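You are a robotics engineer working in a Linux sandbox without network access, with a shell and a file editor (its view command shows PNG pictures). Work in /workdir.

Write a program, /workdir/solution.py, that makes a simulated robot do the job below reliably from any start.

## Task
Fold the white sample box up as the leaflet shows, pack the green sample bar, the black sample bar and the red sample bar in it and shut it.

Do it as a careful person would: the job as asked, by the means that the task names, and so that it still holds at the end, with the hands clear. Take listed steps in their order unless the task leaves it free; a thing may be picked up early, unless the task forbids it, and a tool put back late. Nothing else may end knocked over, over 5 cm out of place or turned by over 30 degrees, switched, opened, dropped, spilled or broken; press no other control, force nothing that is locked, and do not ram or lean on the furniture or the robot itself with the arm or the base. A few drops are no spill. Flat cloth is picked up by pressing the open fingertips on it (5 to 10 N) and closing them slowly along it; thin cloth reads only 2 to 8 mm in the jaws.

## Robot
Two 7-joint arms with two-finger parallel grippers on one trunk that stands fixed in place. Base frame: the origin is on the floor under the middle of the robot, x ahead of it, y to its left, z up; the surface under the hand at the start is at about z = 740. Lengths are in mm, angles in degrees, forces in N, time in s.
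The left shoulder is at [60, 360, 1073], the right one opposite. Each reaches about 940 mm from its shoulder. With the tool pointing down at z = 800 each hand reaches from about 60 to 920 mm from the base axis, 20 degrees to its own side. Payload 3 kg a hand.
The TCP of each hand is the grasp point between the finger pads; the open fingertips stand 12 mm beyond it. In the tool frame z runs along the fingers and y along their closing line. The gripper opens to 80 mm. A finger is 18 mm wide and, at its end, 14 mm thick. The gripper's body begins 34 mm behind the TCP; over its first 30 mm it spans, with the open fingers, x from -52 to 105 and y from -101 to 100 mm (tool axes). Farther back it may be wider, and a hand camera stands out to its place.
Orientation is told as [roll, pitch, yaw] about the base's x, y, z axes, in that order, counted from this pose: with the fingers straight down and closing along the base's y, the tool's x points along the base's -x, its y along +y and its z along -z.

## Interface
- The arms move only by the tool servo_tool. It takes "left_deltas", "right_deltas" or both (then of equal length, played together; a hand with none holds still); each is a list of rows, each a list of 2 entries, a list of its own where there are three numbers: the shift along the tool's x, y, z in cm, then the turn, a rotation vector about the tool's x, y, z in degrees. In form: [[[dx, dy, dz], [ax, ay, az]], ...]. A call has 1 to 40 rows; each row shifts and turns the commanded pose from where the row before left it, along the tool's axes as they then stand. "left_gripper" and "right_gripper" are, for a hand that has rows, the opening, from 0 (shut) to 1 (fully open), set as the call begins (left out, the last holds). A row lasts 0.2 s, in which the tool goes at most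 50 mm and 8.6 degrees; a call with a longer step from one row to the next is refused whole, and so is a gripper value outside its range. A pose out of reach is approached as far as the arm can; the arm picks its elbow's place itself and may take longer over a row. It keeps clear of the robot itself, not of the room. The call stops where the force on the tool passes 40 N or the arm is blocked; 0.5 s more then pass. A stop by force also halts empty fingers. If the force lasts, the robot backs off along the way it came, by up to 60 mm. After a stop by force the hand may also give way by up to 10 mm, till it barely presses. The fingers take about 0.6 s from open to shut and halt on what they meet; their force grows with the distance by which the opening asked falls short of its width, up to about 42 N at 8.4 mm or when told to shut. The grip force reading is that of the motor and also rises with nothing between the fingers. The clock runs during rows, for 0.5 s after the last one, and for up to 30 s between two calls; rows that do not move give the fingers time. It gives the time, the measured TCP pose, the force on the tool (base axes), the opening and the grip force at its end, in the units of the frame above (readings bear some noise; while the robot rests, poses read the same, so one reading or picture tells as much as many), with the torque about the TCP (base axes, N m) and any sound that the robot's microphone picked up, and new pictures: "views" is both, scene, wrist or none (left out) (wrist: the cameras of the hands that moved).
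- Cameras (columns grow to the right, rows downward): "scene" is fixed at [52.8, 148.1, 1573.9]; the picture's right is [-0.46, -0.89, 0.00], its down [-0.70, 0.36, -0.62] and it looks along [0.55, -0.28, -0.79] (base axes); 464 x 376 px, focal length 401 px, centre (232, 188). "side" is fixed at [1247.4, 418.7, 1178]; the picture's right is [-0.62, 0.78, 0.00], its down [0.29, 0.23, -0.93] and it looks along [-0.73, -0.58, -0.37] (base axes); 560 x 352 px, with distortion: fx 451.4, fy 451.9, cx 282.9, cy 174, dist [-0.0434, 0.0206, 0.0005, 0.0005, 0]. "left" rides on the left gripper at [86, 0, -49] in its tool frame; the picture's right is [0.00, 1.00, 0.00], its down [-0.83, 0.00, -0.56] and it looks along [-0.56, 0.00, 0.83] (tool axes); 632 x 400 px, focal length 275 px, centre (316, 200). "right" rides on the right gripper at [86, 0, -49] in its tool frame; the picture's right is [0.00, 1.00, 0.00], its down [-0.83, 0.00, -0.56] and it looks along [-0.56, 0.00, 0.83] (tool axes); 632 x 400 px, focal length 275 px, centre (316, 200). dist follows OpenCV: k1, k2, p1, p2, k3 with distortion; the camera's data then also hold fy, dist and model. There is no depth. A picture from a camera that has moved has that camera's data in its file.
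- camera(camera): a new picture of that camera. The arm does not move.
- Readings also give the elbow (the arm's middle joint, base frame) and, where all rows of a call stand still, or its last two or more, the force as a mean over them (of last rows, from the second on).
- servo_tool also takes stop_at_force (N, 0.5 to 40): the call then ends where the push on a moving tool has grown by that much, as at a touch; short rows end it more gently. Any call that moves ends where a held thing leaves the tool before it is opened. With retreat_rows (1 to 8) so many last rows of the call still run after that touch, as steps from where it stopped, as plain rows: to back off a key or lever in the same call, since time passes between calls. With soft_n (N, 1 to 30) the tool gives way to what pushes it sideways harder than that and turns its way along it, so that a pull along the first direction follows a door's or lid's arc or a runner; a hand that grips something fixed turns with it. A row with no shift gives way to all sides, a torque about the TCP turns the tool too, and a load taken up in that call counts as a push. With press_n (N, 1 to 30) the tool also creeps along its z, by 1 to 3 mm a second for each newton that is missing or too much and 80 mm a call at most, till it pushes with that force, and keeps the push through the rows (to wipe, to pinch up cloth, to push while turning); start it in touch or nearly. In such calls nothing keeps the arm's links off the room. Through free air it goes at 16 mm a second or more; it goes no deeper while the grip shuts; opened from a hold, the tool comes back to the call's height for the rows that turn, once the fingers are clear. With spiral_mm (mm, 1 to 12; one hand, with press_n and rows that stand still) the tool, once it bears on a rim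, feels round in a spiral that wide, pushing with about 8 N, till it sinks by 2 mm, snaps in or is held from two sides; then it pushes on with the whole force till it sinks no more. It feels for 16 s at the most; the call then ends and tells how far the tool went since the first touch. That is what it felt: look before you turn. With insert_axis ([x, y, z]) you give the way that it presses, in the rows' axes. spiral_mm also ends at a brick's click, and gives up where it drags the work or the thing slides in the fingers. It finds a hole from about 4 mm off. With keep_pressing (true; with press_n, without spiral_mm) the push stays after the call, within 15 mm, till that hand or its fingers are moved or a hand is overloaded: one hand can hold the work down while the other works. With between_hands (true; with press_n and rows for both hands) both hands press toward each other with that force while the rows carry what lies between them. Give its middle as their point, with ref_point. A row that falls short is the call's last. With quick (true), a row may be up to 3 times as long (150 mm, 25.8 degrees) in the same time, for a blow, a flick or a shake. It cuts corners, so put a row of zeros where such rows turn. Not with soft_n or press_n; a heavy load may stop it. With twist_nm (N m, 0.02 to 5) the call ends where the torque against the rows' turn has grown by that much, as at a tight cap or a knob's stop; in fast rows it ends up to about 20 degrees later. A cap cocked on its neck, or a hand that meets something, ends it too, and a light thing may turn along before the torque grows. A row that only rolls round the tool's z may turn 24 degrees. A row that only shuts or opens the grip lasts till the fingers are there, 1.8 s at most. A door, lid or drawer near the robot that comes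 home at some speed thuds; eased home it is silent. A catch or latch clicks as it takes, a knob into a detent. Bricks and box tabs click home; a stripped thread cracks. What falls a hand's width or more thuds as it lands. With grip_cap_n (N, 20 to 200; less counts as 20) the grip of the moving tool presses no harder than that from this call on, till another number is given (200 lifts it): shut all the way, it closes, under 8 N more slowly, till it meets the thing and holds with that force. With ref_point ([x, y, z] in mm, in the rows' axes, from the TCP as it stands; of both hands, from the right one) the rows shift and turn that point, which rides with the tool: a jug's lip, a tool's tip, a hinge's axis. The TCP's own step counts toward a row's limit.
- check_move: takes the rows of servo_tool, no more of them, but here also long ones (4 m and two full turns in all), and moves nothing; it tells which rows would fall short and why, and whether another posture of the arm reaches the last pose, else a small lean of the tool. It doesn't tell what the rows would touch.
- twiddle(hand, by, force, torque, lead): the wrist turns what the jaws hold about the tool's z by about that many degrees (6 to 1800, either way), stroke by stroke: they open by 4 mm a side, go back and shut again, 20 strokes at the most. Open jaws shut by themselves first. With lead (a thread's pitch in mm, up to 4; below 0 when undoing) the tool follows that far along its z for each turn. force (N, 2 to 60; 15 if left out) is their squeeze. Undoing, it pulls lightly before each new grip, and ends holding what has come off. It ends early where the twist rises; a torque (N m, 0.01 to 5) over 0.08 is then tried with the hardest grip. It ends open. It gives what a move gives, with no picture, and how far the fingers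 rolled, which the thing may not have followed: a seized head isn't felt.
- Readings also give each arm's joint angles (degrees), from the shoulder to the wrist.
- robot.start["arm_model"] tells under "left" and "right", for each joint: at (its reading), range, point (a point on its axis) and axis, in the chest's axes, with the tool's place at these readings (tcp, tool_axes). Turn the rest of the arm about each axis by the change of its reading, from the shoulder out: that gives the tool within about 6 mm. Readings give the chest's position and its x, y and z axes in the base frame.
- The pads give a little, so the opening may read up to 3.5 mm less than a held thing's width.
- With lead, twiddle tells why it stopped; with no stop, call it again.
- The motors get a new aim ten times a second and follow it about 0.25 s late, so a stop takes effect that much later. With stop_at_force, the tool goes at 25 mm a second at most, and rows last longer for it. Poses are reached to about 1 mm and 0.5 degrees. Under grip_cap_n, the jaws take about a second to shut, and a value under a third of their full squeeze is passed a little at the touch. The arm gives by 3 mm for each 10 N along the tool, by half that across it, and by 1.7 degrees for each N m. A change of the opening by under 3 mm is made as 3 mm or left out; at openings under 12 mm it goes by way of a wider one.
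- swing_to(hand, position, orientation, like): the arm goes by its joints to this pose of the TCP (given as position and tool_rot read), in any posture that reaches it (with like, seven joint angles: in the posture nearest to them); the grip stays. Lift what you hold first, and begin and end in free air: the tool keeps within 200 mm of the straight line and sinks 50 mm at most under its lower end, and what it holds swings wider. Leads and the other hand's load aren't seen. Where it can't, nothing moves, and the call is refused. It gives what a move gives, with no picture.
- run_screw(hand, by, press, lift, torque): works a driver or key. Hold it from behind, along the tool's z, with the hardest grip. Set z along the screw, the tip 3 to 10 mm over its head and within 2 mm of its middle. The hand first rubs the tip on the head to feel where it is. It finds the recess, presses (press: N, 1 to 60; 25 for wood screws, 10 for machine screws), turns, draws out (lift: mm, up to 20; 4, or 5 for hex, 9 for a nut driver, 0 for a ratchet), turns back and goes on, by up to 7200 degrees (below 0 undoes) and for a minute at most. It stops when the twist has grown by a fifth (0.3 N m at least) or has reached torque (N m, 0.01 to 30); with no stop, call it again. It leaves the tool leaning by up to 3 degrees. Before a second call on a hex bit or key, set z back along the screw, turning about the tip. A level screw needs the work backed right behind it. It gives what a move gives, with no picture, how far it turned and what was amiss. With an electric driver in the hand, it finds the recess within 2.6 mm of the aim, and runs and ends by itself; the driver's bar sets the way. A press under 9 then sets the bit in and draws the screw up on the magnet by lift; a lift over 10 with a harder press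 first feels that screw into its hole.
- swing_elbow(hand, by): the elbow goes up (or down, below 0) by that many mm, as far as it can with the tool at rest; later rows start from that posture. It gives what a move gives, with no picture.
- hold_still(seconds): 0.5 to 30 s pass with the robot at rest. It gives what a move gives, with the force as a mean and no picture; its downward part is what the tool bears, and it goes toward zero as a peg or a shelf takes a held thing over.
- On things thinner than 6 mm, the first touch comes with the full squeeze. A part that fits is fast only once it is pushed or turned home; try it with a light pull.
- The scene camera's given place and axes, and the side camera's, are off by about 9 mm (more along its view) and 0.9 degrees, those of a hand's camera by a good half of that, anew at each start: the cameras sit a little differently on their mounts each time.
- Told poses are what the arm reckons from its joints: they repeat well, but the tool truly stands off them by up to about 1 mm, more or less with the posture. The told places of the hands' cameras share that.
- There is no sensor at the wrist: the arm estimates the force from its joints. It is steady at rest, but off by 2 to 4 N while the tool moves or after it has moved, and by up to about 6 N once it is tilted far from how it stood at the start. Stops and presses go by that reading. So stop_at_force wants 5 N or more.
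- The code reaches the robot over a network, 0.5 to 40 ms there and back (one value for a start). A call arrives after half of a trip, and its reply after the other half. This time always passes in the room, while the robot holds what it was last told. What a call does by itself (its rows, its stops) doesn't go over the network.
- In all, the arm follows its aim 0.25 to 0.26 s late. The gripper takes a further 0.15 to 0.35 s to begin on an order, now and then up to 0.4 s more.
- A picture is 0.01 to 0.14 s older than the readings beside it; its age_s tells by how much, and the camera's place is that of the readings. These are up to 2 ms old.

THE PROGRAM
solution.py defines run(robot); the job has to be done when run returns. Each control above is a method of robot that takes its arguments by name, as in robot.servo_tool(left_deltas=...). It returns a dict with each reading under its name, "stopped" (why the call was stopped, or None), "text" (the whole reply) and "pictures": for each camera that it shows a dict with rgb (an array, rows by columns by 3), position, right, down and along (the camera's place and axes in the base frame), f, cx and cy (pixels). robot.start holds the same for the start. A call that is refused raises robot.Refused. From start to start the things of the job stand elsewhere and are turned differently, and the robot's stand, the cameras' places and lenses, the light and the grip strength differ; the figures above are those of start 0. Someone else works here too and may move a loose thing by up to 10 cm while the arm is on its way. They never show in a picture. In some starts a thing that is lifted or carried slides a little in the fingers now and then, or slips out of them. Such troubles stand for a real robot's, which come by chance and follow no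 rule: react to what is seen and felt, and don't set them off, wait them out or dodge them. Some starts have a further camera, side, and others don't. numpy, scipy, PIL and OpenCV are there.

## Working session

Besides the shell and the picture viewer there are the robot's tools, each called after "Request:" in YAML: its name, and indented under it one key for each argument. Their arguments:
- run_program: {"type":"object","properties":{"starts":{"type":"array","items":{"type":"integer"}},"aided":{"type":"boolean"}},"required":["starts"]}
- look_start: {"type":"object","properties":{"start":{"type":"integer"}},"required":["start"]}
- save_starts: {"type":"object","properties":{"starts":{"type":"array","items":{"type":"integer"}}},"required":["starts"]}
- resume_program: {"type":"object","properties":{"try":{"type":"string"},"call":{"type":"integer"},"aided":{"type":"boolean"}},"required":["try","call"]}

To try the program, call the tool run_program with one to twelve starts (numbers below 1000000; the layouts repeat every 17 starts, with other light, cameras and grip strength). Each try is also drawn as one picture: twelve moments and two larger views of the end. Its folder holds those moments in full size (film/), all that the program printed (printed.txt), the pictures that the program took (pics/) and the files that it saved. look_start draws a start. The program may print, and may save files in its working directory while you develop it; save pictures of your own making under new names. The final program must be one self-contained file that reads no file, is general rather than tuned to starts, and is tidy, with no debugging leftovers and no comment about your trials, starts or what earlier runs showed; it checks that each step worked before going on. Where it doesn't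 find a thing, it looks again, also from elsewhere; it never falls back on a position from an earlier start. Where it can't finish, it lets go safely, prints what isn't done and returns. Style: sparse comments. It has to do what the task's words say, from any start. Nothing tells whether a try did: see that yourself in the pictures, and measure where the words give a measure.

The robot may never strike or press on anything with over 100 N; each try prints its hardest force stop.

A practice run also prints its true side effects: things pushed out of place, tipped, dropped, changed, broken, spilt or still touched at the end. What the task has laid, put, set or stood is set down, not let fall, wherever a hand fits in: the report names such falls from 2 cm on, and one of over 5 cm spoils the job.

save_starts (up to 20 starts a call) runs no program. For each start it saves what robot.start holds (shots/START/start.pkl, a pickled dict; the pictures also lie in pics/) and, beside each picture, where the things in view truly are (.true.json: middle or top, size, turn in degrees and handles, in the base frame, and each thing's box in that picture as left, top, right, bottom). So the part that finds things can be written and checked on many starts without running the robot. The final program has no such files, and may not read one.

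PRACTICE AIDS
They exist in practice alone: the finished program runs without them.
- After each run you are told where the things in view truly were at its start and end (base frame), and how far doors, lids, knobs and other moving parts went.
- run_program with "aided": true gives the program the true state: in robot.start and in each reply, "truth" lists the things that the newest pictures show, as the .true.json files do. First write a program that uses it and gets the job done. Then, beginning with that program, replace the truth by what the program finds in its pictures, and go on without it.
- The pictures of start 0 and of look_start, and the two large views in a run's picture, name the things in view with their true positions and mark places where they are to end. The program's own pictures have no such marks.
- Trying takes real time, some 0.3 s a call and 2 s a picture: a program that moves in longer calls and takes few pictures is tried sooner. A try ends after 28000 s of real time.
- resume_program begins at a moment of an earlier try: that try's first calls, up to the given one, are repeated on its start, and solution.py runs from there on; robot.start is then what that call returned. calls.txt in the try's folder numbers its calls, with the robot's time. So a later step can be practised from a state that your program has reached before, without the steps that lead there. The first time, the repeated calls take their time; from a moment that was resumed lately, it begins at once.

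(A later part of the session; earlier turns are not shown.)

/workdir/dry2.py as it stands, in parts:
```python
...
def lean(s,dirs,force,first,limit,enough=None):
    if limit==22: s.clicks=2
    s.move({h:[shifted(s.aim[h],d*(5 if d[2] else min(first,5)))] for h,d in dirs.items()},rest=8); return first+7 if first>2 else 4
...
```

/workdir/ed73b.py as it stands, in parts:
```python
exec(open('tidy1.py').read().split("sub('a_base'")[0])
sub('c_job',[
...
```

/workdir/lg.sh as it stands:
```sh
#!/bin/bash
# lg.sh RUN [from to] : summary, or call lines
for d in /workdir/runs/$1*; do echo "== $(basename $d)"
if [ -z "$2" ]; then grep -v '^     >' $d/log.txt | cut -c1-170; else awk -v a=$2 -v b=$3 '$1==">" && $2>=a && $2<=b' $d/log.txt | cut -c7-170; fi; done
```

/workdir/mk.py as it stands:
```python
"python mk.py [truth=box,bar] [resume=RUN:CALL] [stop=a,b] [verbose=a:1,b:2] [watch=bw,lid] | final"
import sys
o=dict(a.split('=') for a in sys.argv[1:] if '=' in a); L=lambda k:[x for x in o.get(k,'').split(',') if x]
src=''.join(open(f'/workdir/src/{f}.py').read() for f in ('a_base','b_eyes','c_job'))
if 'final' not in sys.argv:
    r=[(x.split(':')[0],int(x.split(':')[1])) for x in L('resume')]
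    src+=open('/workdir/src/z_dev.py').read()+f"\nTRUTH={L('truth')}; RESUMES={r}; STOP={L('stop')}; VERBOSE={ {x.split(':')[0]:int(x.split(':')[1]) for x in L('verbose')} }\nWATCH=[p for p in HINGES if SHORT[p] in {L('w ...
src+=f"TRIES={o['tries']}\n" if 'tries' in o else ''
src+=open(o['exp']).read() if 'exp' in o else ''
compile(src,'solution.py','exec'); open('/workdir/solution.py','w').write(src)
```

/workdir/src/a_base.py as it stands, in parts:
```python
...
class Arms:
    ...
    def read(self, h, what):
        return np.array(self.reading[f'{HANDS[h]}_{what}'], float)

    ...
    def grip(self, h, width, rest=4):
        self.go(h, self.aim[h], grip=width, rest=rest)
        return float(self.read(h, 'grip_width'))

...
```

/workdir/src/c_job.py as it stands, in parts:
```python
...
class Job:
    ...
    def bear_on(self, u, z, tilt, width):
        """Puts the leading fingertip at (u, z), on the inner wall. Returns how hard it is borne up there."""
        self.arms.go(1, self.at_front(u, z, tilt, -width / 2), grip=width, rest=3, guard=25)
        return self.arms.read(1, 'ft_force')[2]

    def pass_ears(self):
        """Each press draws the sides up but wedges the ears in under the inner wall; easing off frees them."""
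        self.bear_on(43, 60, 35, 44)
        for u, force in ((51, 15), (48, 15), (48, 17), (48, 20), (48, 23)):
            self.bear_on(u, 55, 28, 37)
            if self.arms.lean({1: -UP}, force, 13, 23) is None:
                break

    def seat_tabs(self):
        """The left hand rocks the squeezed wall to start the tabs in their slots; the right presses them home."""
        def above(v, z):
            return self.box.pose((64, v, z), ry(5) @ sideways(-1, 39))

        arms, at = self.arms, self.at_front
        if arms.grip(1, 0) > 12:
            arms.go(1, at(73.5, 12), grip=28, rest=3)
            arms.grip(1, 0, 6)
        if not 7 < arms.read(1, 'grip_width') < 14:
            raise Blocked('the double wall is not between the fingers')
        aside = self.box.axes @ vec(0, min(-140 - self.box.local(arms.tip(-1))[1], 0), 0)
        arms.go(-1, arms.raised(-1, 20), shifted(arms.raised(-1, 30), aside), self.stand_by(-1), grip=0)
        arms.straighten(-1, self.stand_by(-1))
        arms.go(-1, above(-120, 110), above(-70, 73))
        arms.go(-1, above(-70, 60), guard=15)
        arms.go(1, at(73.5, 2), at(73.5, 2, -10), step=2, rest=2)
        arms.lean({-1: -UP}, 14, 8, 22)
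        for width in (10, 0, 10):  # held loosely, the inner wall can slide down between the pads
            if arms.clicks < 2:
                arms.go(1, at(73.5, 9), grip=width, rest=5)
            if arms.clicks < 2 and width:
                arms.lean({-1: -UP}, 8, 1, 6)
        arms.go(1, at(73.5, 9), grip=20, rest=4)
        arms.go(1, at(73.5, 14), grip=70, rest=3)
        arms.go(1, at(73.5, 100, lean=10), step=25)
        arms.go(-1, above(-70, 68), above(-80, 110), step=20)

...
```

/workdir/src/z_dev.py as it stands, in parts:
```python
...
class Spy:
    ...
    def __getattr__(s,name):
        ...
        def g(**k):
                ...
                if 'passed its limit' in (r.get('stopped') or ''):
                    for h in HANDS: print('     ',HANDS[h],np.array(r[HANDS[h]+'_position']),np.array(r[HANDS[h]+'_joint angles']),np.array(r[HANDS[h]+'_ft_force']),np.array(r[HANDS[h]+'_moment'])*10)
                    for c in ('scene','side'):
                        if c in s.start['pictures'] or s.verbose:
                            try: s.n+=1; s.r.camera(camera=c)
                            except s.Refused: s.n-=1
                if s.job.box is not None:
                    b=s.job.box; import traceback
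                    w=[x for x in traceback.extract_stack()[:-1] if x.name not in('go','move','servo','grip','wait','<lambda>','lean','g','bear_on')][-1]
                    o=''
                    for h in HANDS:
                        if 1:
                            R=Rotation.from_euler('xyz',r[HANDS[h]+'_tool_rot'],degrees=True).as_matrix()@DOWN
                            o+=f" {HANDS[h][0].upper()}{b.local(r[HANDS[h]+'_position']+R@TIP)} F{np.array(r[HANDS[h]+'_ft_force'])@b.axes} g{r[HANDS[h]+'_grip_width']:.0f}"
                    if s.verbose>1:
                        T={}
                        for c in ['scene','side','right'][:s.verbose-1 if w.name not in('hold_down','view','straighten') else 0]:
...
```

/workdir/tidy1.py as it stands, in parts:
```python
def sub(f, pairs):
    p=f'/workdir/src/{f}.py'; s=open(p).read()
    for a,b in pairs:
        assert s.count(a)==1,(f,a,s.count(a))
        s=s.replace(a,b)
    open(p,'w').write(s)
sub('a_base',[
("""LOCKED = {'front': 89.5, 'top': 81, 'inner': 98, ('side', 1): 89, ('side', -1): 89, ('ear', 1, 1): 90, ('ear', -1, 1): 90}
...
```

```bash
cd /workdir && ls runs | tail -20; ./lg.sh 095 0 999 | cut -c1-160 | grep -v "view\|straighten" | head -120
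```

```text
080_start50
080_start53
080_start58
080_start60
081_start50
082_start50
083_start53
084_start50
085_start50
086_start53
087_start53
088_start50
089_start50
090_start53
091_start4
092_start50
093_start50
094_start50
095_start53
096_start53
== 095_start53
 172 hold_down L[187. 24. 104.] F[-2. 1. -0.] g0 R[-42. -29. 105.] F[-0. -0. 0.] g0
 173 hold_down L[187. 23. 105.] F[-1. -0. -1.] g0 R[-42. -4. 13.] F[ 0. -1. -2.] g0
 174 hold_down L[187. 23. 105.] F[-1. 0. -1.] g0 R[-42. -4. 8.] F[ 1. -1. 3.] g0
 175 hold_down L[187. 23. 105.] F[-1. 0. -0.] g0 R[-42. -4. 6.] F[-0. -1. 10.] g0
 176 hold_down L[187. 23. 105.] F[-1. 0. -0.] g0 R[-42. -4. 6.] F[-0. -2. 18.] g0
 177 hold_down L[187. 23. 105.] F[-1. 0. -0.] g0 R[-42. -4. 6.] F[-1. -3. 20.] g0
 178 lift_edge L[187. 23. 53.] F[-0. -0. 2.] g0 R[-42. -4. 6.] F[-1. -3. 20.] g0
 179 lift_edge L[186. 23. 14.] F[-1. 1. 2.] g0 R[-42. -4. 6.] F[-1. -2. 20.] g0
 180 lift_edge L[186. 23. 8.] F[-1. -1. 1.] g0 R[-42. -4. 6.] F[-1. -2. 20.] g0
 181 lift_edge L[183. 23. 8.] F[-0. -0. 2.] g0 R[-42. -4. 6.] F[-1. -2. 20.] g0
 182 lift_edge L[180. 23. 7.] F[-1. 1. 3.] g0 R[-42. -3. 6.] F[-1. -2. 20.] g0
 183 lift_edge L[178. 23. 7.] F[2. 1. 2.] g0 R[-42. -3. 6.] F[-1. -2. 20.] g0
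 184 lift_edge L[177. 23. 7.] F[6. 1. 3.] g0 R[-42. -3. 6.] F[-1. -2. 21.] g0
 185 lift_edge L[176. 23. 9.] F[9. 1. 3.] g0 R[-42. -3. 6.] F[-1. -2. 20.] g0
 186 lift_edge L[176. 24. 9.] F[10. 0. 4.] g0 R[-42. -3. 6.] F[-2. -2. 21.] g0
 187 lift_edge L[175. 24. 9.] F[10. 0. 4.] g0 R[-42. -3. 6.] F[-2. -2. 21.] g0
 188 lift_edge L[174. 24. 9.] F[11. -0. 4.] g0 R[-43. -3. 6.] F[-3. -2. 21.] g0
 189 lift_front L[118. 24. 71.] F[3. 2. 3.] g0 R[-43. -3. 6.] F[-2. -2. 20.] g0
 190 lift_front L[125. 23. 70.] F[2. 0. 6.] g45 R[-43. -3. 6.] F[-2. -2. 21.] g0
 191 lift_front L[75. 23. 49.] F[3. 0. 3.] g45 R[-43. -3. 6.] F[-3. -2. 22.] g0
 192 pass_ears L[64. 24. 49.] F[4. 1. 2.] g45 R[-43. -3. 6.] F[-3. -2. 21.] g0
 193 pass_ears L[68. 22. 50.] F[-1. -1. 9.] g38 R[-43. -3. 6.] F[-2. -2. 20.] g0
 194 pass_ears L[69. 22. 40.] F[-1. 2. 14.] g39 R[-43. -3. 6.] F[-2. -1. 20.] g0
 195 pass_ears L[69. 22. 35.] F[-3. 1. 12.] g39 R[-43. -3. 6.] F[-2. -2. 20.] g0
 196 pass_ears L[69. 22. 33.] F[-3. 1. 13.] g39 R[-43. -3. 6.] F[-2. -2. 20.] g0
 197 pass_ears L[69. 22. 33.] F[-4. 2. 16.] g40 R[-43. -3. 6.] F[-2. -1. 20.] g0
 198 lift_front L[70. 22. 33.] F[-4. 2. 18.] g40 R[ -89. -130. 141.] F[ 0. 1. -1.] g0
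 199 fold_front L[69. 22. 39.] F[ 3. 2. 19.] g31 R[ -89. -130. 141.] F[ 1. 1. -0.] g0
 200 fold_front L[68. 22. 42.] F[-12. 7. 31.] g28 R[ -89. -130. 141.] F[-0. 1. -0.] g0
 201 fold_front L[69. 21. 44.] F[-1. 2. 8.] g26 R[ -89. -130. 141.] F[ 0. 0. -1.] g0
 202 let_go L[70. 21. 47.] F[-2. -0. 1.] g80 R[ -89. -130. 140.] F[ 0. 1. -1.] g0
 203 let_go L[70. 22. 92.] F[-1. 1. 0.] g80 R[ -89. -130. 140.] F[ 0. 0. -1.] g0
 204 let_go L[ 69. 22. 102.] F[-1. -0. -0.] g80 R[ -89. -130. 140.] F[ 0. 0. -1.] g0
 212 hold_down L[144. 24. 130.] F[-1. -0. 0.] g0 R[-43. -30. 104.] F[ 1. -1. -2.] g0
 213 hold_down L[144. 24. 130.] F[-1. 0. 0.] g0 R[-43. -5. 13.] F[-0. -0. -1.] g0
 214 hold_down L[144. 24. 130.] F[-1. -0. 0.] g0 R[-42. -5. 8.] F[-0. 1. 6.] g0
 215 hold_down L[144. 24. 130.] F[-1. 0. 0.] g0 R[-42. -5. 6.] F[ 1. -0. 13.] g0
 216 hold_down L[144. 24. 130.] F[-1. 0. 0.] g0 R[-42. -5. 6.] F[ 1. -2. 23.] g0
 217 lift_front L[124. 23. 68.] F[-2. -1. 0.] g0 R[-42. -5. 6.] F[ 1. -2. 22.] g0
 218 lift_front L[122. 23. 67.] F[-0. 1. 0.] g46 R[-42. -5. 6.] F[ 0. -1. 23.] g0
 219 lift_front L[73. 23. 48.] F[2. 1. 3.] g46 R[-43. -5. 6.] F[ 0. -1. 23.] g0
 220 pass_ears L[62. 23. 48.] F[1. 0. 2.] g46 R[-43. -5. 6.] F[ 0. -1. 22.] g0
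 221 pass_ears L[67. 22. 48.] F[ 1. -1. 6.] g37 R[-43. -5. 6.] F[ 0. -1. 22.] g0
 222 pass_ears L[68. 22. 36.] F[-3. 0. 7.] g38 R[-43. -5. 6.] F[ 1. -1. 22.] g0
 223 pass_ears L[67. 23. 35.] F[-2. 1. 10.] g38 R[-43. -5. 6.] F[ 1. -1. 22.] g0
 224 pass_ears L[68. 22. 34.] F[-3. 3. 14.] g39 R[-43. -4. 6.] F[ 1. -1. 22.] g0
 225 pass_ears L[68. 22. 33.] F[-3. 4. 18.] g39 R[-43. -4. 6.] F[ 1. -1. 22.] g0
 226 pass_ears L[68. 22. 31.] F[-3. 4. 17.] g39 R[-43. -4. 6.] F[ 1. -1. 22.] g0
 227 pass_ears L[68. 23. 30.] F[-3. 3. 15.] g39 R[-43. -4. 6.] F[ 1. -1. 22.] g0
 228 lift_front L[67. 23. 28.] F[-1. 3. 12.] g38 R[ -91. -132. 139.] F[ 0. -0. -2.] g0
 229 fold_front L[64. 22. 30.] F[-1. 1. 5.] g32 R[ -91. -131. 140.] F[-0. -0. -1.] g0
 230 fold_front L[67. 23. 27.] F[-2. 1. 5.] g27 R[ -91. -131. 140.] F[-1. -0. -2.] g0
 231 fold_front L[67. 23. 20.] F[-2. -0. 1.] g27 R[ -91. -131. 140.] F[-1. -0. -2.] g0
 232 fold_front L[67. 23. 20.] F[-3. -1. 3.] g27 R[ -90. -130. 140.] F[ 0. -0. -3.] g0
 233 fold_front L[67. 23. 11.] F[-0. 1. 6.] g27 R[ -90. -130. 140.] F[ 0. -0. -3.] g0
 234 fold_front L[68. 24. 11.] F[-0. -0. 3.] g23 R[ -90. -130. 140.] F[ 0. -0. -3.] g0
 235 fold_front L[70. 24. 11.] F[-1. 0. -0.] g21 R[ -90. -130. 140.] F[ 1. 0. -3.] g0
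 236 fold_front L[71. 24. 11.] F[-1. -0. 2.] g21 R[ -90. -130. 140.] F[ 1. 0. -3.] g0
 237 fold_front L[73. 24. 12.] F[-3. 2. 8.] g21 R[ -90. -130. 140.] F[ 1. 1. -2.] g0
 238 seat_tabs L[73. 23. 12.] F[-2. 1. 8.] g21 R[ -90. -130. 140.] F[ 1. 1. -2.] g0
 239 seat_tabs L[74. 24. 13.] F[-2. -0. 4.] g29 R[ -90. -130. 140.] F[ 1. 1. -2.] g0
 240 seat_tabs L[74. 23. 13.] F[0. 1. 3.] g18 R[ -90. -130. 140.] F[ 1. 1. -2.] g0
 241 let_go L[74. 24. 12.] F[-0. -1. 1.] g80 R[ -90. -130. 140.] F[ 1. 1. -2.] g0
 242 let_go L[74. 24. 62.] F[-2. -1. -1.] g80 R[ -90. -130. 140.] F[ 1. 1. -2.] g0
 243 let_go L[ 73. 24. 105.] F[-2. 1. 2.] g80 R[ -90. -130. 140.] F[ 1. 1. -2.] g0
 250 let_go L[ 48. 133. 379.] F[-3. -1. 0.] g80 R[ 36. -136. 380.] F[ 1. 1. -2.] g0
```

```bash
cd /workdir && cat > e97.py <<'EOF'
exec(open('tidy1.py').read().split("sub('a_base'")[0])
sub('c_job',[("""        for u, force in ((51, 15), (48, 15), (48, 17), (48, 20), (48, 23)):
            self.bear_on(u, 55, 28, 37)
            if self.arms.lean({1: -UP}, force, 13, 23) is None:
                break
""","""        for u, width, force in ((51, 37, 14), (48, 35, 15), (48, 33, 17), (49, 35, 19), (47, 33, 21)):
            if all(self.bear_on(u, z, 28, width) < force for z in (55, 43, 39, 35, 31)):
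                break
"""),
("""        if arms.grip(1, 0) > 12:
            arms.go(1, at(73.5, 12), grip=28, rest=3)
            arms.grip(1, 0, 6)
""","""        for _ in range(3):
            if arms.grip(1, 0) > 12:  # the tabs have caught on the base; a tilt lifts the inner wall
                arms.go(1, at(73.5, 12), grip=28, rest=3)
                arms.grip(1, 0, 6)
                arms.go(1, at(73.5, 13, 10), at(73.5, 11), step=3)
""")])
EOF
python e97.py; grep -v '^     >' runs/095_start53/log.txt | cut -c1-150; tail -5 runs/095_start53/calls.txt; python mk.py resume=080_start53:168,075_start53:172 stop=creasing tries=2
```

```text
171 389s survey 0 (504,-51,-0) fw=5 wt=4 iw=6 s+=76 fe+=81 be+=78 s-=78 fe-=80 be-=78  
   ! 201 stopped in row 2 (left hand): the force on the tool passed its limit a
      left [574. -30. 796.] [ 39.  40.  -2. 104.   4.  37. -56.] [-1.  2.  8.] [ 1. -0. -2.]
      right [ 415. -181.  892.] [  0.  -6.  27. 157.   6.  29. -26.] [ 0.  0. -1.] [ 1.  0. -0.]
rolling over the front wall: stopped in row 2 (left hand): the force on the tool passed its limit at 46 N (the readings are from after the stop); the 
211 468s the front wall 1 (445,-53,2) fw=52 wt=52 iw=2 s+=80  cpu30
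   ! 231 stopped in row 4 (left hand): the held thing left the tool; the comman
rolling over the front wall: the double wall is not between the fingers
249 558s the front wall 2 (453,-53,2) wt=56 iw=44  cpu25
NOT DONE rolling over the front wall it did not work after several tries
246 556.8 s camera
247 558.5 s servo_tool
248 558.5 s camera
249 558.5 s camera
250 584.9 s servo_tool
```

Request:
resume_program:
  try: "080_start53"
  call: 168
  aided: true

```text
start 53: the program ran to its end; ended at 509 s after 62 calls; force stops 0; side effects: none; picture: runs/097_start53/film.png
truly, at the start (base frame, mm): white sample box middle [540.0, -101.0, 741.0], turned 83.0 degrees; green sample bar middle [797.0, -16.0, 749.0], turned 24.0 degrees; white sample box inside top [539.0, -101.0, 743.0], turned 83.0 degrees; black sample bar middle [808.0, -171.0, 749.0], turned 154.0 degrees; red sample bar middle [790.0, -282.0, 749.0], turned 138.0 degrees; sample box leaflet middle [523.0, -491.0, 873.0], turned 172.0 degrees; white sample box right back ear middle [457.0, 27.0, 741.0], turned to 0.0 degrees (shut 90.0, open 0.0); white sample box left front ear middle [626.0, -230.0, 741.0], turned to -0.0 degrees (shut 90.0, open 0.0); white sample box right side middle [554.0, 16.0, 741.0], turned to 0.0 degrees (shut 90.0, open 0.0); white sample box left side middle [527.0, -218.0, 741.0], turned to 0.0 degrees (shut 90.0, open 0.0); white sample box right lid wing middle [360.0, 29.0, 741.0], turned to 0.0 degrees (shut 90.0, open 0.0); white sample box back wall middle [443.0, -90.0, 741.0], turned to -0.0 degrees (shut 90.0, open 0.0); white sample box right front ear middle [654.0, 4.0, 741.0], turned to -0.0 degrees (shut 90.0, open 0.0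); white sample box left back ear middle [430.0, -207.0, 741.0], turned to 0.0 degrees (shut 90.0, open 0.0); white sample box lid middle [350.0, -79.0, 741.0], turned to 0.0 degrees (shut 90.0, open 0.0); white sample box front wall middle [638.0, -113.0, 741.0], turned to -0.0 degrees (shut 90.0, open 0.0)
truly, at the end (base frame, mm): white sample box middle [505.0, -52.0, 742.0], turned 90.0 degrees; green sample bar middle [797.0, -16.0, 749.0], turned 24.0 degrees; white sample box inside top [503.0, -52.0, 743.0], turned 90.0 degrees; black sample bar middle [808.0, -171.0, 749.0], turned 154.0 degrees; red sample bar middle [790.0, -282.0, 749.0], turned 138.0 degrees; white sample box right side middle [505.0, 45.0, 763.0], turned to 88.7 degrees (shut 90.0, open 0.0); white sample box right back ear middle [427.0, 21.0, 763.0], turned to 78.0 degrees (shut 90.0, open 0.0); white sample box left side middle [505.0, -149.0, 763.0], turned to 88.7 degrees (shut 90.0, open 0.0); white sample box left back ear middle [426.0, -125.0, 763.0], turned to 78.1 degrees (shut 90.0, open 0.0); white sample box right front ear middle [578.0, 18.0, 764.0], turned to 89.5 degrees (shut 90.0, open 0.0); white sample box left front ear middle [578.0, -122.0, 764.0], turned to 89.5 degrees (shut 90.0, open 0.0); white sample box wall top middle [578.0, -52.0, 785.0], turned to 80.9 degrees (shut 90.0, open 0.0); white sample box inner wall middle [575.0, -52.0, 764.0], turned to 98.0 degrees (shut 90.0, open 0.0); white sample box back wall middle [407.0, -52.0, 742.0], turned to -0.0 degrees (shut 90.0, open 0.0); white sample box right lid wing middle [311.0, 57.0, 742.0], turned to 0.0 degrees (shut 90.0, open 0.0); white sample box left lid wing middle [311.0, -160.0, 742.0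], turned to 0.1 degrees (shut 90.0, open 0.0)
truly, parts that move: white sample box right back ear turns from 90 (shut) to 0 (open) degrees: 0 at the start, 0 to 78.2 on the way, 78 at the end; white sample box left front ear turns from 90 (shut) to 0 (open) degrees: -0 at the start, -0 to 116.2 on the way, 89.5 at the end; white sample box right side turns from 90 (shut) to 0 (open) degrees: 0 at the start, 0 to 91.8 on the way, 88.7 at the end; white sample box left side turns from 90 (shut) to 0 (open) degrees: 0 at the start, 0 to 91.8 on the way, 88.7 at the end; white sample box right lid wing turns from 90 (shut) to 0 (open) degrees: 0 at the start, 0 to 0 on the way, 0 at the end; white sample box back wall turns from 90 (shut) to 0 (open) degrees: -0 at the start, -0.7 to 0.4 on the way, -0 at the end; white sample box right front ear turns from 90 (shut) to 0 (open) degrees: -0 at the start, -0 to 116.5 on the way, 89.5 at the end; white sample box left back ear turns from 90 (shut) to 0 (open) degrees: 0 at the start, 0 to 78.3 on the way, 78.1 at the end
NOT DONE rolling over the front wall dev stop
```

```bash
cd /workdir && ./lg.sh 097 188 999 | cut -c1-160 | grep -v "view\|straighten" | sed 's/ R\[[^g]*g[0-9]*//' | head -60
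```

```text
== 097_start53
 188 lift_front L[74. 24. 49.] F[4. 2. 3.] g45
 189 pass_ears L[63. 24. 49.] F[ 3. -1. 2.] g45
 190 <genexpr> L[67. 23. 49.] F[-2. -0. 8.] g38
 191 <genexpr> L[67. 23. 40.] F[-1. 1. 12.] g39
 192 <genexpr> L[67. 23. 35.] F[-1. 2. 10.] g39
 193 <genexpr> L[67. 23. 32.] F[-2. 3. 13.] g39
 194 <genexpr> L[68. 23. 31.] F[-4. 4. 20.] g40
 195 <genexpr> L[64. 24. 48.] F[ 1. -1. 2.] g35
 196 <genexpr> L[63. 24. 36.] F[ 0. -0. 6.] g36
 197 <genexpr> L[63. 24. 32.] F[-1. 0. 6.] g36
 198 <genexpr> L[63. 24. 29.] F[-2. 1. 8.] g36
 199 <genexpr> L[64. 24. 27.] F[ 1. 3. 10.] g36
 200 lift_front L[64. 23. 26.] F[-1. 1. 8.] g36
 201 fold_front L[65. 23. 32.] F[-1. 1. 5.] g30
 202 fold_front L[65. 23. 31.] F[-2. 0. 6.] g30
 203 fold_front L[67. 23. 27.] F[-1. -1. 7.] g28
 204 fold_front L[67. 24. 20.] F[ 0. -1. 9.] g28
 205 fold_front L[67. 24. 9.] F[ 0. -1. 9.] g28
 206 fold_front L[68. 24. 10.] F[-2. -1. 3.] g23
 207 fold_front L[70. 24. 11.] F[-1. -0. 1.] g21
 208 fold_front L[71. 24. 10.] F[-2. -0. 1.] g21
 209 fold_front L[73. 23. 11.] F[-2. 1. 5.] g21
 210 seat_tabs L[73. 23. 11.] F[-2. 1. 5.] g21
 211 seat_tabs L[74. 24. 11.] F[-2. 1. 1.] g28
 212 seat_tabs L[73. 24. 12.] F[-2. -1. 2.] g16
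 213 seat_tabs L[74. 24. 11.] F[-0. 2. 7.] g10
 214 seat_tabs L[74. 24. 11.] F[-1. 2. 4.] g9
 215 seat_tabs L[74. 24. 11.] F[-1. 2. 5.] g9
 216 seat_tabs L[74. 24. 11.] F[-2. 3. 5.] g9
 217 seat_tabs L[74. 24. 11.] F[-1. 1. 5.] g9
 218 seat_tabs L[74. 24. 11.] F[-1. 1. 5.] g9
 219 seat_tabs L[76. 23. 9.] F[-2. 3. 18.] g12 heard: click, click
 220 seat_tabs L[76. 23. 9.] F[-1. 3. 17.] g12
 221 seat_tabs L[76. 23. 9.] F[-1. 3. 17.] g12
 222 seat_tabs L[76. 23. 9.] F[-1. 3. 17.] g12
 223 seat_tabs L[73. 24. 8.] F[-1. -0. -1.] g20
 224 seat_tabs L[74. 25. 13.] F[-0. 1. 0.] g70
 225 seat_tabs L[73. 24. 98.] F[-0. -0. -0.] g70
 226 seat_tabs L[73. 24. 98.] F[-1. 0. 1.] g70
 230 let_go L[-51. 135. 278.] F[-3. 0. 1.] g80
```

Request:
resume_program:
  try: "075_start53"
  call: 172
  aided: true

```text
start 53: the program ran to its end; ended at 495 s after 55 calls; force stops 0; side effects: none; picture: runs/098_start53/film.png
truly, at the start (base frame, mm): white sample box middle [540.0, -101.0, 741.0], turned 83.0 degrees; green sample bar middle [797.0, -16.0, 749.0], turned 24.0 degrees; white sample box inside top [539.0, -101.0, 743.0], turned 83.0 degrees; black sample bar middle [808.0, -171.0, 749.0], turned 154.0 degrees; red sample bar middle [790.0, -282.0, 749.0], turned 138.0 degrees; sample box leaflet middle [523.0, -491.0, 873.0], turned 172.0 degrees; white sample box right back ear middle [457.0, 27.0, 741.0], turned to 0.0 degrees (shut 90.0, open 0.0); white sample box left front ear middle [626.0, -230.0, 741.0], turned to -0.0 degrees (shut 90.0, open 0.0); white sample box right side middle [554.0, 16.0, 741.0], turned to 0.0 degrees (shut 90.0, open 0.0); white sample box left side middle [527.0, -218.0, 741.0], turned to 0.0 degrees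 (shut 90.0, open 0.0); white sample box right lid wing middle [360.0, 29.0, 741.0], turned to 0.0 degrees (shut 90.0, open 0.0); white sample box back wall middle [443.0, -90.0, 741.0], turned to -0.0 degrees (shut 90.0, open 0.0); white sample box right front ear middle [654.0, 4.0, 741.0], turned to -0.0 degrees (shut 90.0, open 0.0); white sample box left back ear middle [430.0, -207.0, 741.0], turned to 0.0 degrees (shut 90.0, open 0.0); white sample box lid middle [350.0, -79.0, 741.0], turned to 0.0 degrees (shut 90.0, open 0.0); white sample box front wall middle [638.0, -113.0, 741.0], turned to -0.0 degrees (shut 90.0, open 0.0)
truly, at the end (base frame, mm): white sample box middle [440.0, -47.0, 742.0], turned 93.0 degrees; green sample bar middle [797.0, -16.0, 749.0], turned 24.0 degrees; white sample box inside top [439.0, -47.0, 743.0], turned 93.0 degrees; black sample bar middle [808.0, -171.0, 749.0], turned 154.0 degrees; red sample bar middle [790.0, -282.0, 749.0], turned 138.0 degrees; white sample box left back ear middle [366.0, -123.0, 763.0], turned to 78.5 degrees (shut 90.0, open 0.0); white sample box right side middle [436.0, 50.0, 763.0], turned to 88.8 degrees (shut 90.0, open 0.0); white sample box left side middle [445.0, -144.0, 763.0], turned to 88.8 degrees (shut 90.0, open 0.0); white sample box right back ear middle [359.0, 23.0, 763.0], turned to 76.9 degrees (shut 90.0, open 0.0); white sample box right front ear middle [511.0, 26.0, 764.0], turned to 89.5 degrees (shut 90.0, open 0.0); white sample box wall top middle [514.0, -44.0, 785.0], turned to 81.7 degrees (shut 90.0, open 0.0); white sample box back wall middle [342.0, -51.0, 741.0], turned to -0.0 degrees (shut 90.0, open 0.0); white sample box left lid wing middle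 [251.0, -163.0, 742.0], turned to 0.0 degrees (shut 90.0, open 0.0); white sample box inner wall middle [510.0, -44.0, 764.0], turned to 97.2 degrees (shut 90.0, open 0.0); white sample box front wall middle [517.0, -43.0, 763.0], turned to 89.4 degrees (shut 90.0, open 0.0); white sample box right lid wing middle [242.0, 53.0, 742.0], turned to 0.0 degrees (shut 90.0, open 0.0)
truly, parts that move: white sample box right back ear turns from 90 (shut) to 0 (open) degrees: 0 at the start, 0 to 77.1 on the way, 76.9 at the end; white sample box left front ear turns from 90 (shut) to 0 (open) degrees: -0 at the start, -0 to 103.6 on the way, 89.5 at the end; white sample box right side turns from 90 (shut) to 0 (open) degrees: 0 at the start, 0 to 91.8 on the way, 88.8 at the end; white sample box left side turns from 90 (shut) to 0 (open) degrees: 0 at the start, 0 to 90.4 on the way, 88.8 at the end; white sample box right lid wing turns from 90 (shut) to 0 (open) degrees: 0 at the start, 0 to 0 on the way, 0 at the end; white sample box back wall turns from 90 (shut) to 0 (open) degrees: -0 at the start, -0.9 to 0.2 on the way, -0 at the end; white sample box right front ear turns from 90 (shut) to 0 (open) degrees: -0 at the start, -0 to 108 on the way, 89.5 at the end; white sample box left back ear turns from 90 (shut) to 0 (open) degrees: 0 at the start, 0 to 78.6 on the way, 78.5 at the end
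NOT DONE rolling over the front wall dev stop
```

```bash
cd /workdir && ./lg.sh 098 175 999 | cut -c1-160 | grep -v "view\|straighten\|hold_down" | sed 's/ R\[[^g]*g[0-9]*//' | head -36; sed -i "s/'bear_on')/'bear_on','<genexpr>')/" src/z_dev.py; cp -r src src_bak98; python mk.py stop=creasing; (python dry2.py 11 8 2>&1 | tail -8)
```

```text
== 098_start53
 181 lift_front L[124. 25. 68.] F[1. 1. 2.] g0
 182 lift_front L[123. 24. 67.] F[1. 0. 0.] g46
 183 lift_front L[73. 25. 48.] F[1. 1. 1.] g46
 184 pass_ears L[61. 25. 48.] F[0. 0. 2.] g43
 185 <genexpr> L[68. 24. 49.] F[-1. 1. 6.] g38
 186 <genexpr> L[67. 24. 37.] F[-1. 1. 8.] g38
 187 <genexpr> L[68. 24. 34.] F[-1. 0. 9.] g38
 188 <genexpr> L[68. 24. 32.] F[-2. 3. 15.] g39
 189 <genexpr> L[64. 25. 47.] F[1. 1. 2.] g36
 190 <genexpr> L[64. 25. 37.] F[0. 2. 6.] g36
 191 <genexpr> L[64. 24. 33.] F[-1. 2. 7.] g36
 192 <genexpr> L[64. 25. 29.] F[0. 3. 7.] g36
 193 <genexpr> L[65. 24. 26.] F[-2. 2. 9.] g36
 194 lift_front L[64. 24. 25.] F[-1. 1. 6.] g36
 195 fold_front L[65. 25. 30.] F[0. 0. 4.] g31
 196 fold_front L[67. 24. 28.] F[1. 0. 5.] g27
 197 fold_front L[68. 24. 22.] F[-0. 1. 9.] g27
 198 fold_front L[68. 24. 11.] F[-1. -0. 7.] g27
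 199 fold_front L[68. 24. 11.] F[-1. -0. 3.] g22
 200 fold_front L[70. 25. 11.] F[-0. 2. -0.] g21
 201 fold_front L[72. 25. 11.] F[1. 0. 1.] g20
 202 fold_front L[73. 24. 12.] F[-1. -1. 4.] g20
 203 seat_tabs L[73. 24. 12.] F[-1. -1. 4.] g20
 204 seat_tabs L[74. 25. 13.] F[-2. 1. 2.] g28
 205 seat_tabs L[74. 25. 12.] F[-1. 1. 3.] g16
 206 seat_tabs L[74. 24. 13.] F[-0. 3. 6.] g14
 207 seat_tabs L[74. 24. 13.] F[0. 2. 5.] g13
 208 seat_tabs L[74. 24. 12.] F[-0. 1. 1.] g28
 209 seat_tabs L[74. 24. 12.] F[-2. -1. 2.] g9
 210 seat_tabs L[74. 25. 12.] F[-2. 1. 2.] g9
 211 seat_tabs L[74. 25. 12.] F[-1. 1. 2.] g9
 212 seat_tabs L[74. 25. 12.] F[-1. 1. 3.] g9
 213 seat_tabs L[74. 25. 12.] F[-0. 2. 5.] g9
 214 seat_tabs L[74. 25. 12.] F[-0. 3. 5.] g9
 215 seat_tabs L[76. 24. 10.] F[ 2. 3. 20.] g12 heard: click, click
  slide green [858.  65.] [778. 105.]
  slide black [825. -67.] [775. -97.]
  slide red [ 863. -210.] [ 783. -150.]
start 11 time 705 calls 275
   ('e front wall', 'card') (1, ('body-wt', 'seat_tabs', 482))
   (' up the flap', 'arm') (117, (('fore', 'l7'), 'fold_flap', 343))
```

```bash
cd /workdir && python mk.py
```

```text
(no output)
```

Request:
run_program:
  starts: [100,101,102,103,104,105,106,107,108,109]
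  aided: true

```text
start 100: the program ran to its end; ended at 950 s after 432 calls; force stops 1, the hardest at 40 N; side effects: none; picture: runs/099_start100/film.png
truly, at the start (base frame, mm): white sample box middle [530.0, -104.0, 741.0], turned 55.0 degrees; green sample bar middle [810.0, 40.0, 749.0], turned 118.0 degrees; white sample box inside top [529.0, -103.0, 743.0], turned 55.0 degrees; black sample bar middle [827.0, -74.0, 749.0], turned 168.0 degrees; red sample bar middle [797.0, -228.0, 749.0], turned -15.0 degrees; sample box leaflet middle [639.0, -397.0, 873.0], turned 180.0 degrees; white sample box left front ear middle [544.0, -258.0, 741.0], turned to -0.0 degrees (shut 90.0, open 0.0); white sample box left side middle [462.0, -201.0, 741.0], turned to 0.0 degrees (shut 90.0, open 0.0); white sample box right back ear middle [519.0, 49.0, 741.0], turned to 0.0 degrees (shut 90.0, open 0.0); white sample box right side middle [598.0, -7.0, 741.0], turned to 0.0 degrees (shut 90.0, open 0.0); white sample box inner wall middle [651.0, -189.0, 741.0], turned to 0.0 degrees (shut 90.0, open 0.0); white sample box wall top middle [631.0, -175.0, 741.0], turned to -0.0 degrees (shut 90.0, open 0.0); white sample box right lid wing middle [434.0, 96.0, 741.0], turned to 0.0 degrees (shut 90.0, open 0.0); white sample box front wall middle [611.0, -161.0, 741.0], turned to -0.0 degrees (shut 90.0, open 0.0); white sample box right front ear middle [680.0, -65.0, 741.0], turned to -0.0 degrees (shut 90.0, open 0.0); white sample box left back ear middle [383.0, -144.0, 741.0], turned to 0.0 degrees (shut 90.0, open 0.0)
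truly, at the end (base frame, mm): green sample bar middle [548.0, 67.0, 752.0], turned 90.0 degrees; white sample box inside top [548.0, 7.0, 743.0], turned 90.0 degrees; black sample bar middle [547.0, -54.0, 752.0], turned -90.0 degrees; red sample bar middle [547.0, 6.0, 752.0], turned 90.0 degrees; white sample box right lid wing middle [547.0, 100.0, 765.0], turned to 87.4 degrees (shut 90.0, open 0.0); white sample box wall top middle [623.0, 7.0, 785.0], turned to 90.2 degrees (shut 90.0, open 0.0); white sample box left lid wing middle [547.0, -86.0, 765.0], turned to 87.4 degrees (shut 90.0, open 0.0); white sample box right side middle [550.0, 104.0, 763.0], turned to 89.5 degrees (shut 90.0, open 0.0); white sample box left side middle [550.0, -89.0, 763.0], turned to 89.4 degrees (shut 90.0, open 0.0); white sample box lid middle [545.0, 7.0, 781.0], turned to 92.2 degrees (shut 90.0, open 0.0); white sample box inner wall middle [620.0, 7.0, 763.0], turned to 88.9 degrees (shut 90.0, open 0.0); white sample box front wall middle [627.0, 7.0, 763.0], turned to 89.3 degrees (shut 90.0, open 0.0); white sample box right back ear middle [477.0, 79.0, 763.0], turned to 91.5 degrees (shut 90.0, open 0.0); white sample box lid flap middle [613.0, 7.0, 761.0], turned to 100.0 degrees (shut 90.0, open 0.0); sample box leaflet middle [639.0, -397.0, 873.0], turned 180.0 degrees; white sample box back wall middle [473.0, 7.0, 763.0], turned to 90.4 degrees (shut 90.0, open 0.0)
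truly, parts that move: white sample box left front ear turns from 90 (shut) to 0 (open) degrees: -0 at the start, -2.9 to 143.8 on the way, 89.5 at the end; white sample box left side turns from 90 (shut) to 0 (open) degrees: 0 at the start, 0 to 135.8 on the way, 89.4 at the end; white sample box right back ear turns from 90 (shut) to 0 (open) degrees: 0 at the start, -8.2 to 156.6 on the way, 91.5 at the end; white sample box right side turns from 90 (shut) to 0 (open) degrees: 0 at the start, -0.1 to 138.3 on the way, 89.5 at the end; white sample box inner wall turns from 90 (shut) to 0 (open) degrees: 0 at the start, 0 to 109 on the way, 88.9 at the end; white sample box wall top turns from 90 (shut) to 0 (open) degrees: -0 at the start, -0 to 97.8 on the way, 90.2 at the end; white sample box right lid wing turns from 90 (shut) to 0 (open) degrees: 0 at the start, -0.2 to 97.7 on the way, 87.4 at the end; white sample box front wall turns from 90 (shut) to 0 (open) degrees: -0 at the start, -1.2 to 92.7 on the way, 89.3 at the end
DONE 949

start 101: the program ran to its end; ended at 958 s after 446 calls; force stops 0; side effects: none; picture: runs/099_start101/film.png
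truly, at the start (base frame, mm): white sample box middle [564.0, -153.0, 741.0], turned 74.0 degrees; green sample bar middle [813.0, 100.0, 749.0], turned -174.0 degrees; white sample box inside top [562.0, -153.0, 743.0], turned 74.0 degrees; black sample bar middle [791.0, -93.0, 749.0], turned -171.0 degrees; red sample bar middle [770.0, -251.0, 749.0], turned -24.0 degrees; sample box leaflet middle [617.0, -417.0, 873.0], turned 179.0 degrees; white sample box left side middle [532.0, -267.0, 741.0], turned to 0.0 degrees (shut 90.0, open 0.0); white sample box left back ear middle [438.0, -240.0, 741.0], turned to 0.0 degrees (shut 90.0, open 0.0); white sample box left front ear middle [628.0, -294.0, 741.0], turned to -0.0 degrees (shut 90.0, open 0.0); white sample box left lid wing middle [348.0, -205.0, 741.0], turned to 0.0 degrees (shut 90.0, open 0.0); white sample box back wall middle [469.0, -127.0, 741.0], turned to -0.0 degrees (shut 90.0, open 0.0); white sample box front wall middle [658.0, -180.0, 741.0], turned to -0.0 degrees (shut 90.0, open 0.0); white sample box wall top middle [682.0, -187.0, 741.0], turned to -0.0 degrees (shut 90.0, open 0.0); white sample box lid middle [380.0, -101.0, 741.0], turned to 0.0 degrees (shut 90.0, open 0.0); white sample box inner wall middle [706.0, -193.0, 741.0], turned to 0.0 degrees (shut 90.0, open 0.0); white sample box right side middle [596.0, -40.0, 741.0], turned to 0.0 degrees (shut 90.0, open 0.0)
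truly, at the end (base frame, mm): white sample box middle [550.0, 55.0, 741.0], turned 90.0 degrees; green sample bar middle [548.0, 116.0, 752.0], turned 90.0 degrees; white sample box inside top [548.0, 55.0, 743.0], turned 90.0 degrees; black sample bar middle [546.0, -6.0, 752.0], turned -90.0 degrees; red sample bar middle [549.0, 55.0, 752.0], turned 90.0 degrees; white sample box left lid wing middle [548.0, -38.0, 765.0], turned to 87.4 degrees (shut 90.0, open 0.0); white sample box wall top middle [623.0, 55.0, 785.0], turned to 89.2 degrees (shut 90.0, open 0.0); white sample box left side middle [550.0, -42.0, 763.0], turned to 89.4 degrees (shut 90.0, open 0.0); white sample box right lid wing middle [547.0, 148.0, 765.0], turned to 87.4 degrees (shut 90.0, open 0.0); white sample box left front ear middle [623.0, -14.0, 763.0], turned to 89.5 degrees (shut 90.0, open 0.0); white sample box right side middle [549.0, 152.0, 763.0], turned to 89.4 degrees (shut 90.0, open 0.0); white sample box right front ear middle [623.0, 125.0, 763.0], turned to 89.5 degrees (shut 90.0, open 0.0); white sample box lid middle [545.0, 55.0, 782.0], turned to 92.0 degrees (shut 90.0, open 0.0); white sample box inner wall middle [619.0, 55.0, 764.0], turned to 89.9 degrees (shut 90.0, open 0.0); white sample box left back ear middle [477.0, -18.0, 763.0], turned to 91.2 degrees (shut 90.0, open 0.0); white sample box front wall middle [627.0, 55.0, 763.0], turned to 89.3 degrees (shut 90.0, open 0.0)
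truly, parts that move: white sample box left side turns from 90 (shut) to 0 (open) degrees: 0 at the start, 0 to 135.9 on the way, 89.4 at the end; white sample box left back ear turns from 90 (shut) to 0 (open) degrees: 0 at the start, -3.2 to 156.6 on the way, 91.2 at the end; white sample box left front ear turns from 90 (shut) to 0 (open) degrees: -0 at the start, -3.2 to 143.2 on the way, 89.5 at the end; white sample box left lid wing turns from 90 (shut) to 0 (open) degrees: 0 at the start, 0 to 91.8 on the way, 87.4 at the end; white sample box back wall turns from 90 (shut) to 0 (open) degrees: -0 at the start, -0.9 to 90.6 on the way, 90.4 at the end; white sample box front wall turns from 90 (shut) to 0 (open) degrees: -0 at the start, -1 to 93.4 on the way, 89.3 at the end; white sample box wall top turns from 90 (shut) to 0 (open) degrees: -0 at the start, -0 to 97.7 on the way, 89.2 at the end; white sample box lid turns from 90 (shut) to 0 (open) degrees: 0 at the start, -0.3 to 92 on the way, 92 at the end
DONE 958

start 102: the program ran to its end; ended at 949 s after 441 calls; force stops 0; side effects: none; picture: runs/099_start102/film.png
truly, at the start (base frame, mm): white sample box middle [585.0, -111.0, 741.0], turned 81.0 degrees; green sample bar middle [807.0, 24.0, 749.0], turned -118.0 degrees; white sample box inside top [584.0, -110.0, 743.0], turned 81.0 degrees; black sample bar middle [825.0, -121.0, 749.0], turned -166.0 degrees; red sample bar middle [829.0, -228.0, 749.0], turned -4.0 degrees; sample box leaflet middle [538.0, -405.0, 873.0], turned -177.0 degrees; white sample box right back ear middle [507.0, 21.0, 741.0], turned to 0.0 degrees (shut 90.0, open 0.0); white sample box right side middle [604.0, 6.0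, 741.0], turned to 0.0 degrees (shut 90.0, open 0.0); white sample box right front ear middle [703.0, -10.0, 741.0], turned to -0.0 degrees (shut 90.0, open 0.0); white sample box right lid wing middle [411.0, 27.0, 741.0], turned to 0.0 degrees (shut 90.0, open 0.0); white sample box left side middle [567.0, -227.0, 741.0], turned to 0.0 degrees (shut 90.0, open 0.0); white sample box left back ear middle [470.0, -212.0, 741.0], turned to 0.0 degrees (shut 90.0, open 0.0); white sample box left front ear middle [666.0, -243.0, 741.0], turned to -0.0 degrees (shut 90.0, open 0.0); white sample box back wall middle [488.0, -95.0, 741.0], turned to -0.0 degrees (shut 90.0, open 0.0); white sample box left lid wing middle [377.0, -187.0, 741.0], turned to 0.0 degrees (shut 90.0, open 0.0); white sample box lid middle [396.0, -81.0, 741.0], turned to 0.0 degrees (shut 90.0, open 0.0)
truly, at the end (base frame, mm): white sample box middle [550.0, 6.0, 741.0], turned 91.0 degrees; green sample bar middle [544.0, 68.0, 752.0], turned -88.0 degrees; white sample box inside top [548.0, 6.0, 743.0], turned 91.0 degrees; black sample bar middle [549.0, -54.0, 752.0], turned -89.0 degrees; red sample bar middle [544.0, 5.0, 752.0], turned 91.0 degrees; white sample box wall top middle [624.0, 8.0, 785.0], turned to 89.3 degrees (shut 90.0, open 0.0); white sample box right lid wing middle [546.0, 99.0, 765.0], turned to 87.4 degrees (shut 90.0, open 0.0); white sample box left lid wing middle [549.0, -86.0, 765.0], turned to 87.4 degrees (shut 90.0, open 0.0); white sample box right side middle [548.0, 103.0, 763.0], turned to 89.4 degrees (shut 90.0, open 0.0); white sample box right front ear middle [622.0, 77.0, 763.0], turned to 89.5 degrees (shut 90.0, open 0.0); white sample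 box left side middle [552.0, -90.0, 763.0], turned to 89.4 degrees (shut 90.0, open 0.0); white sample box left front ear middle [625.0, -62.0, 763.0], turned to 89.5 degrees (shut 90.0, open 0.0); white sample box lid middle [545.0, 6.0, 782.0], turned to 91.8 degrees (shut 90.0, open 0.0); white sample box inner wall middle [620.0, 8.0, 763.0], turned to 89.7 degrees (shut 90.0, open 0.0); white sample box front wall middle [627.0, 8.0, 763.0], turned to 89.3 degrees (shut 90.0, open 0.0); white sample box lid flap middle [613.0, 8.0, 762.0], turned to 99.1 degrees (shut 90.0, open 0.0)
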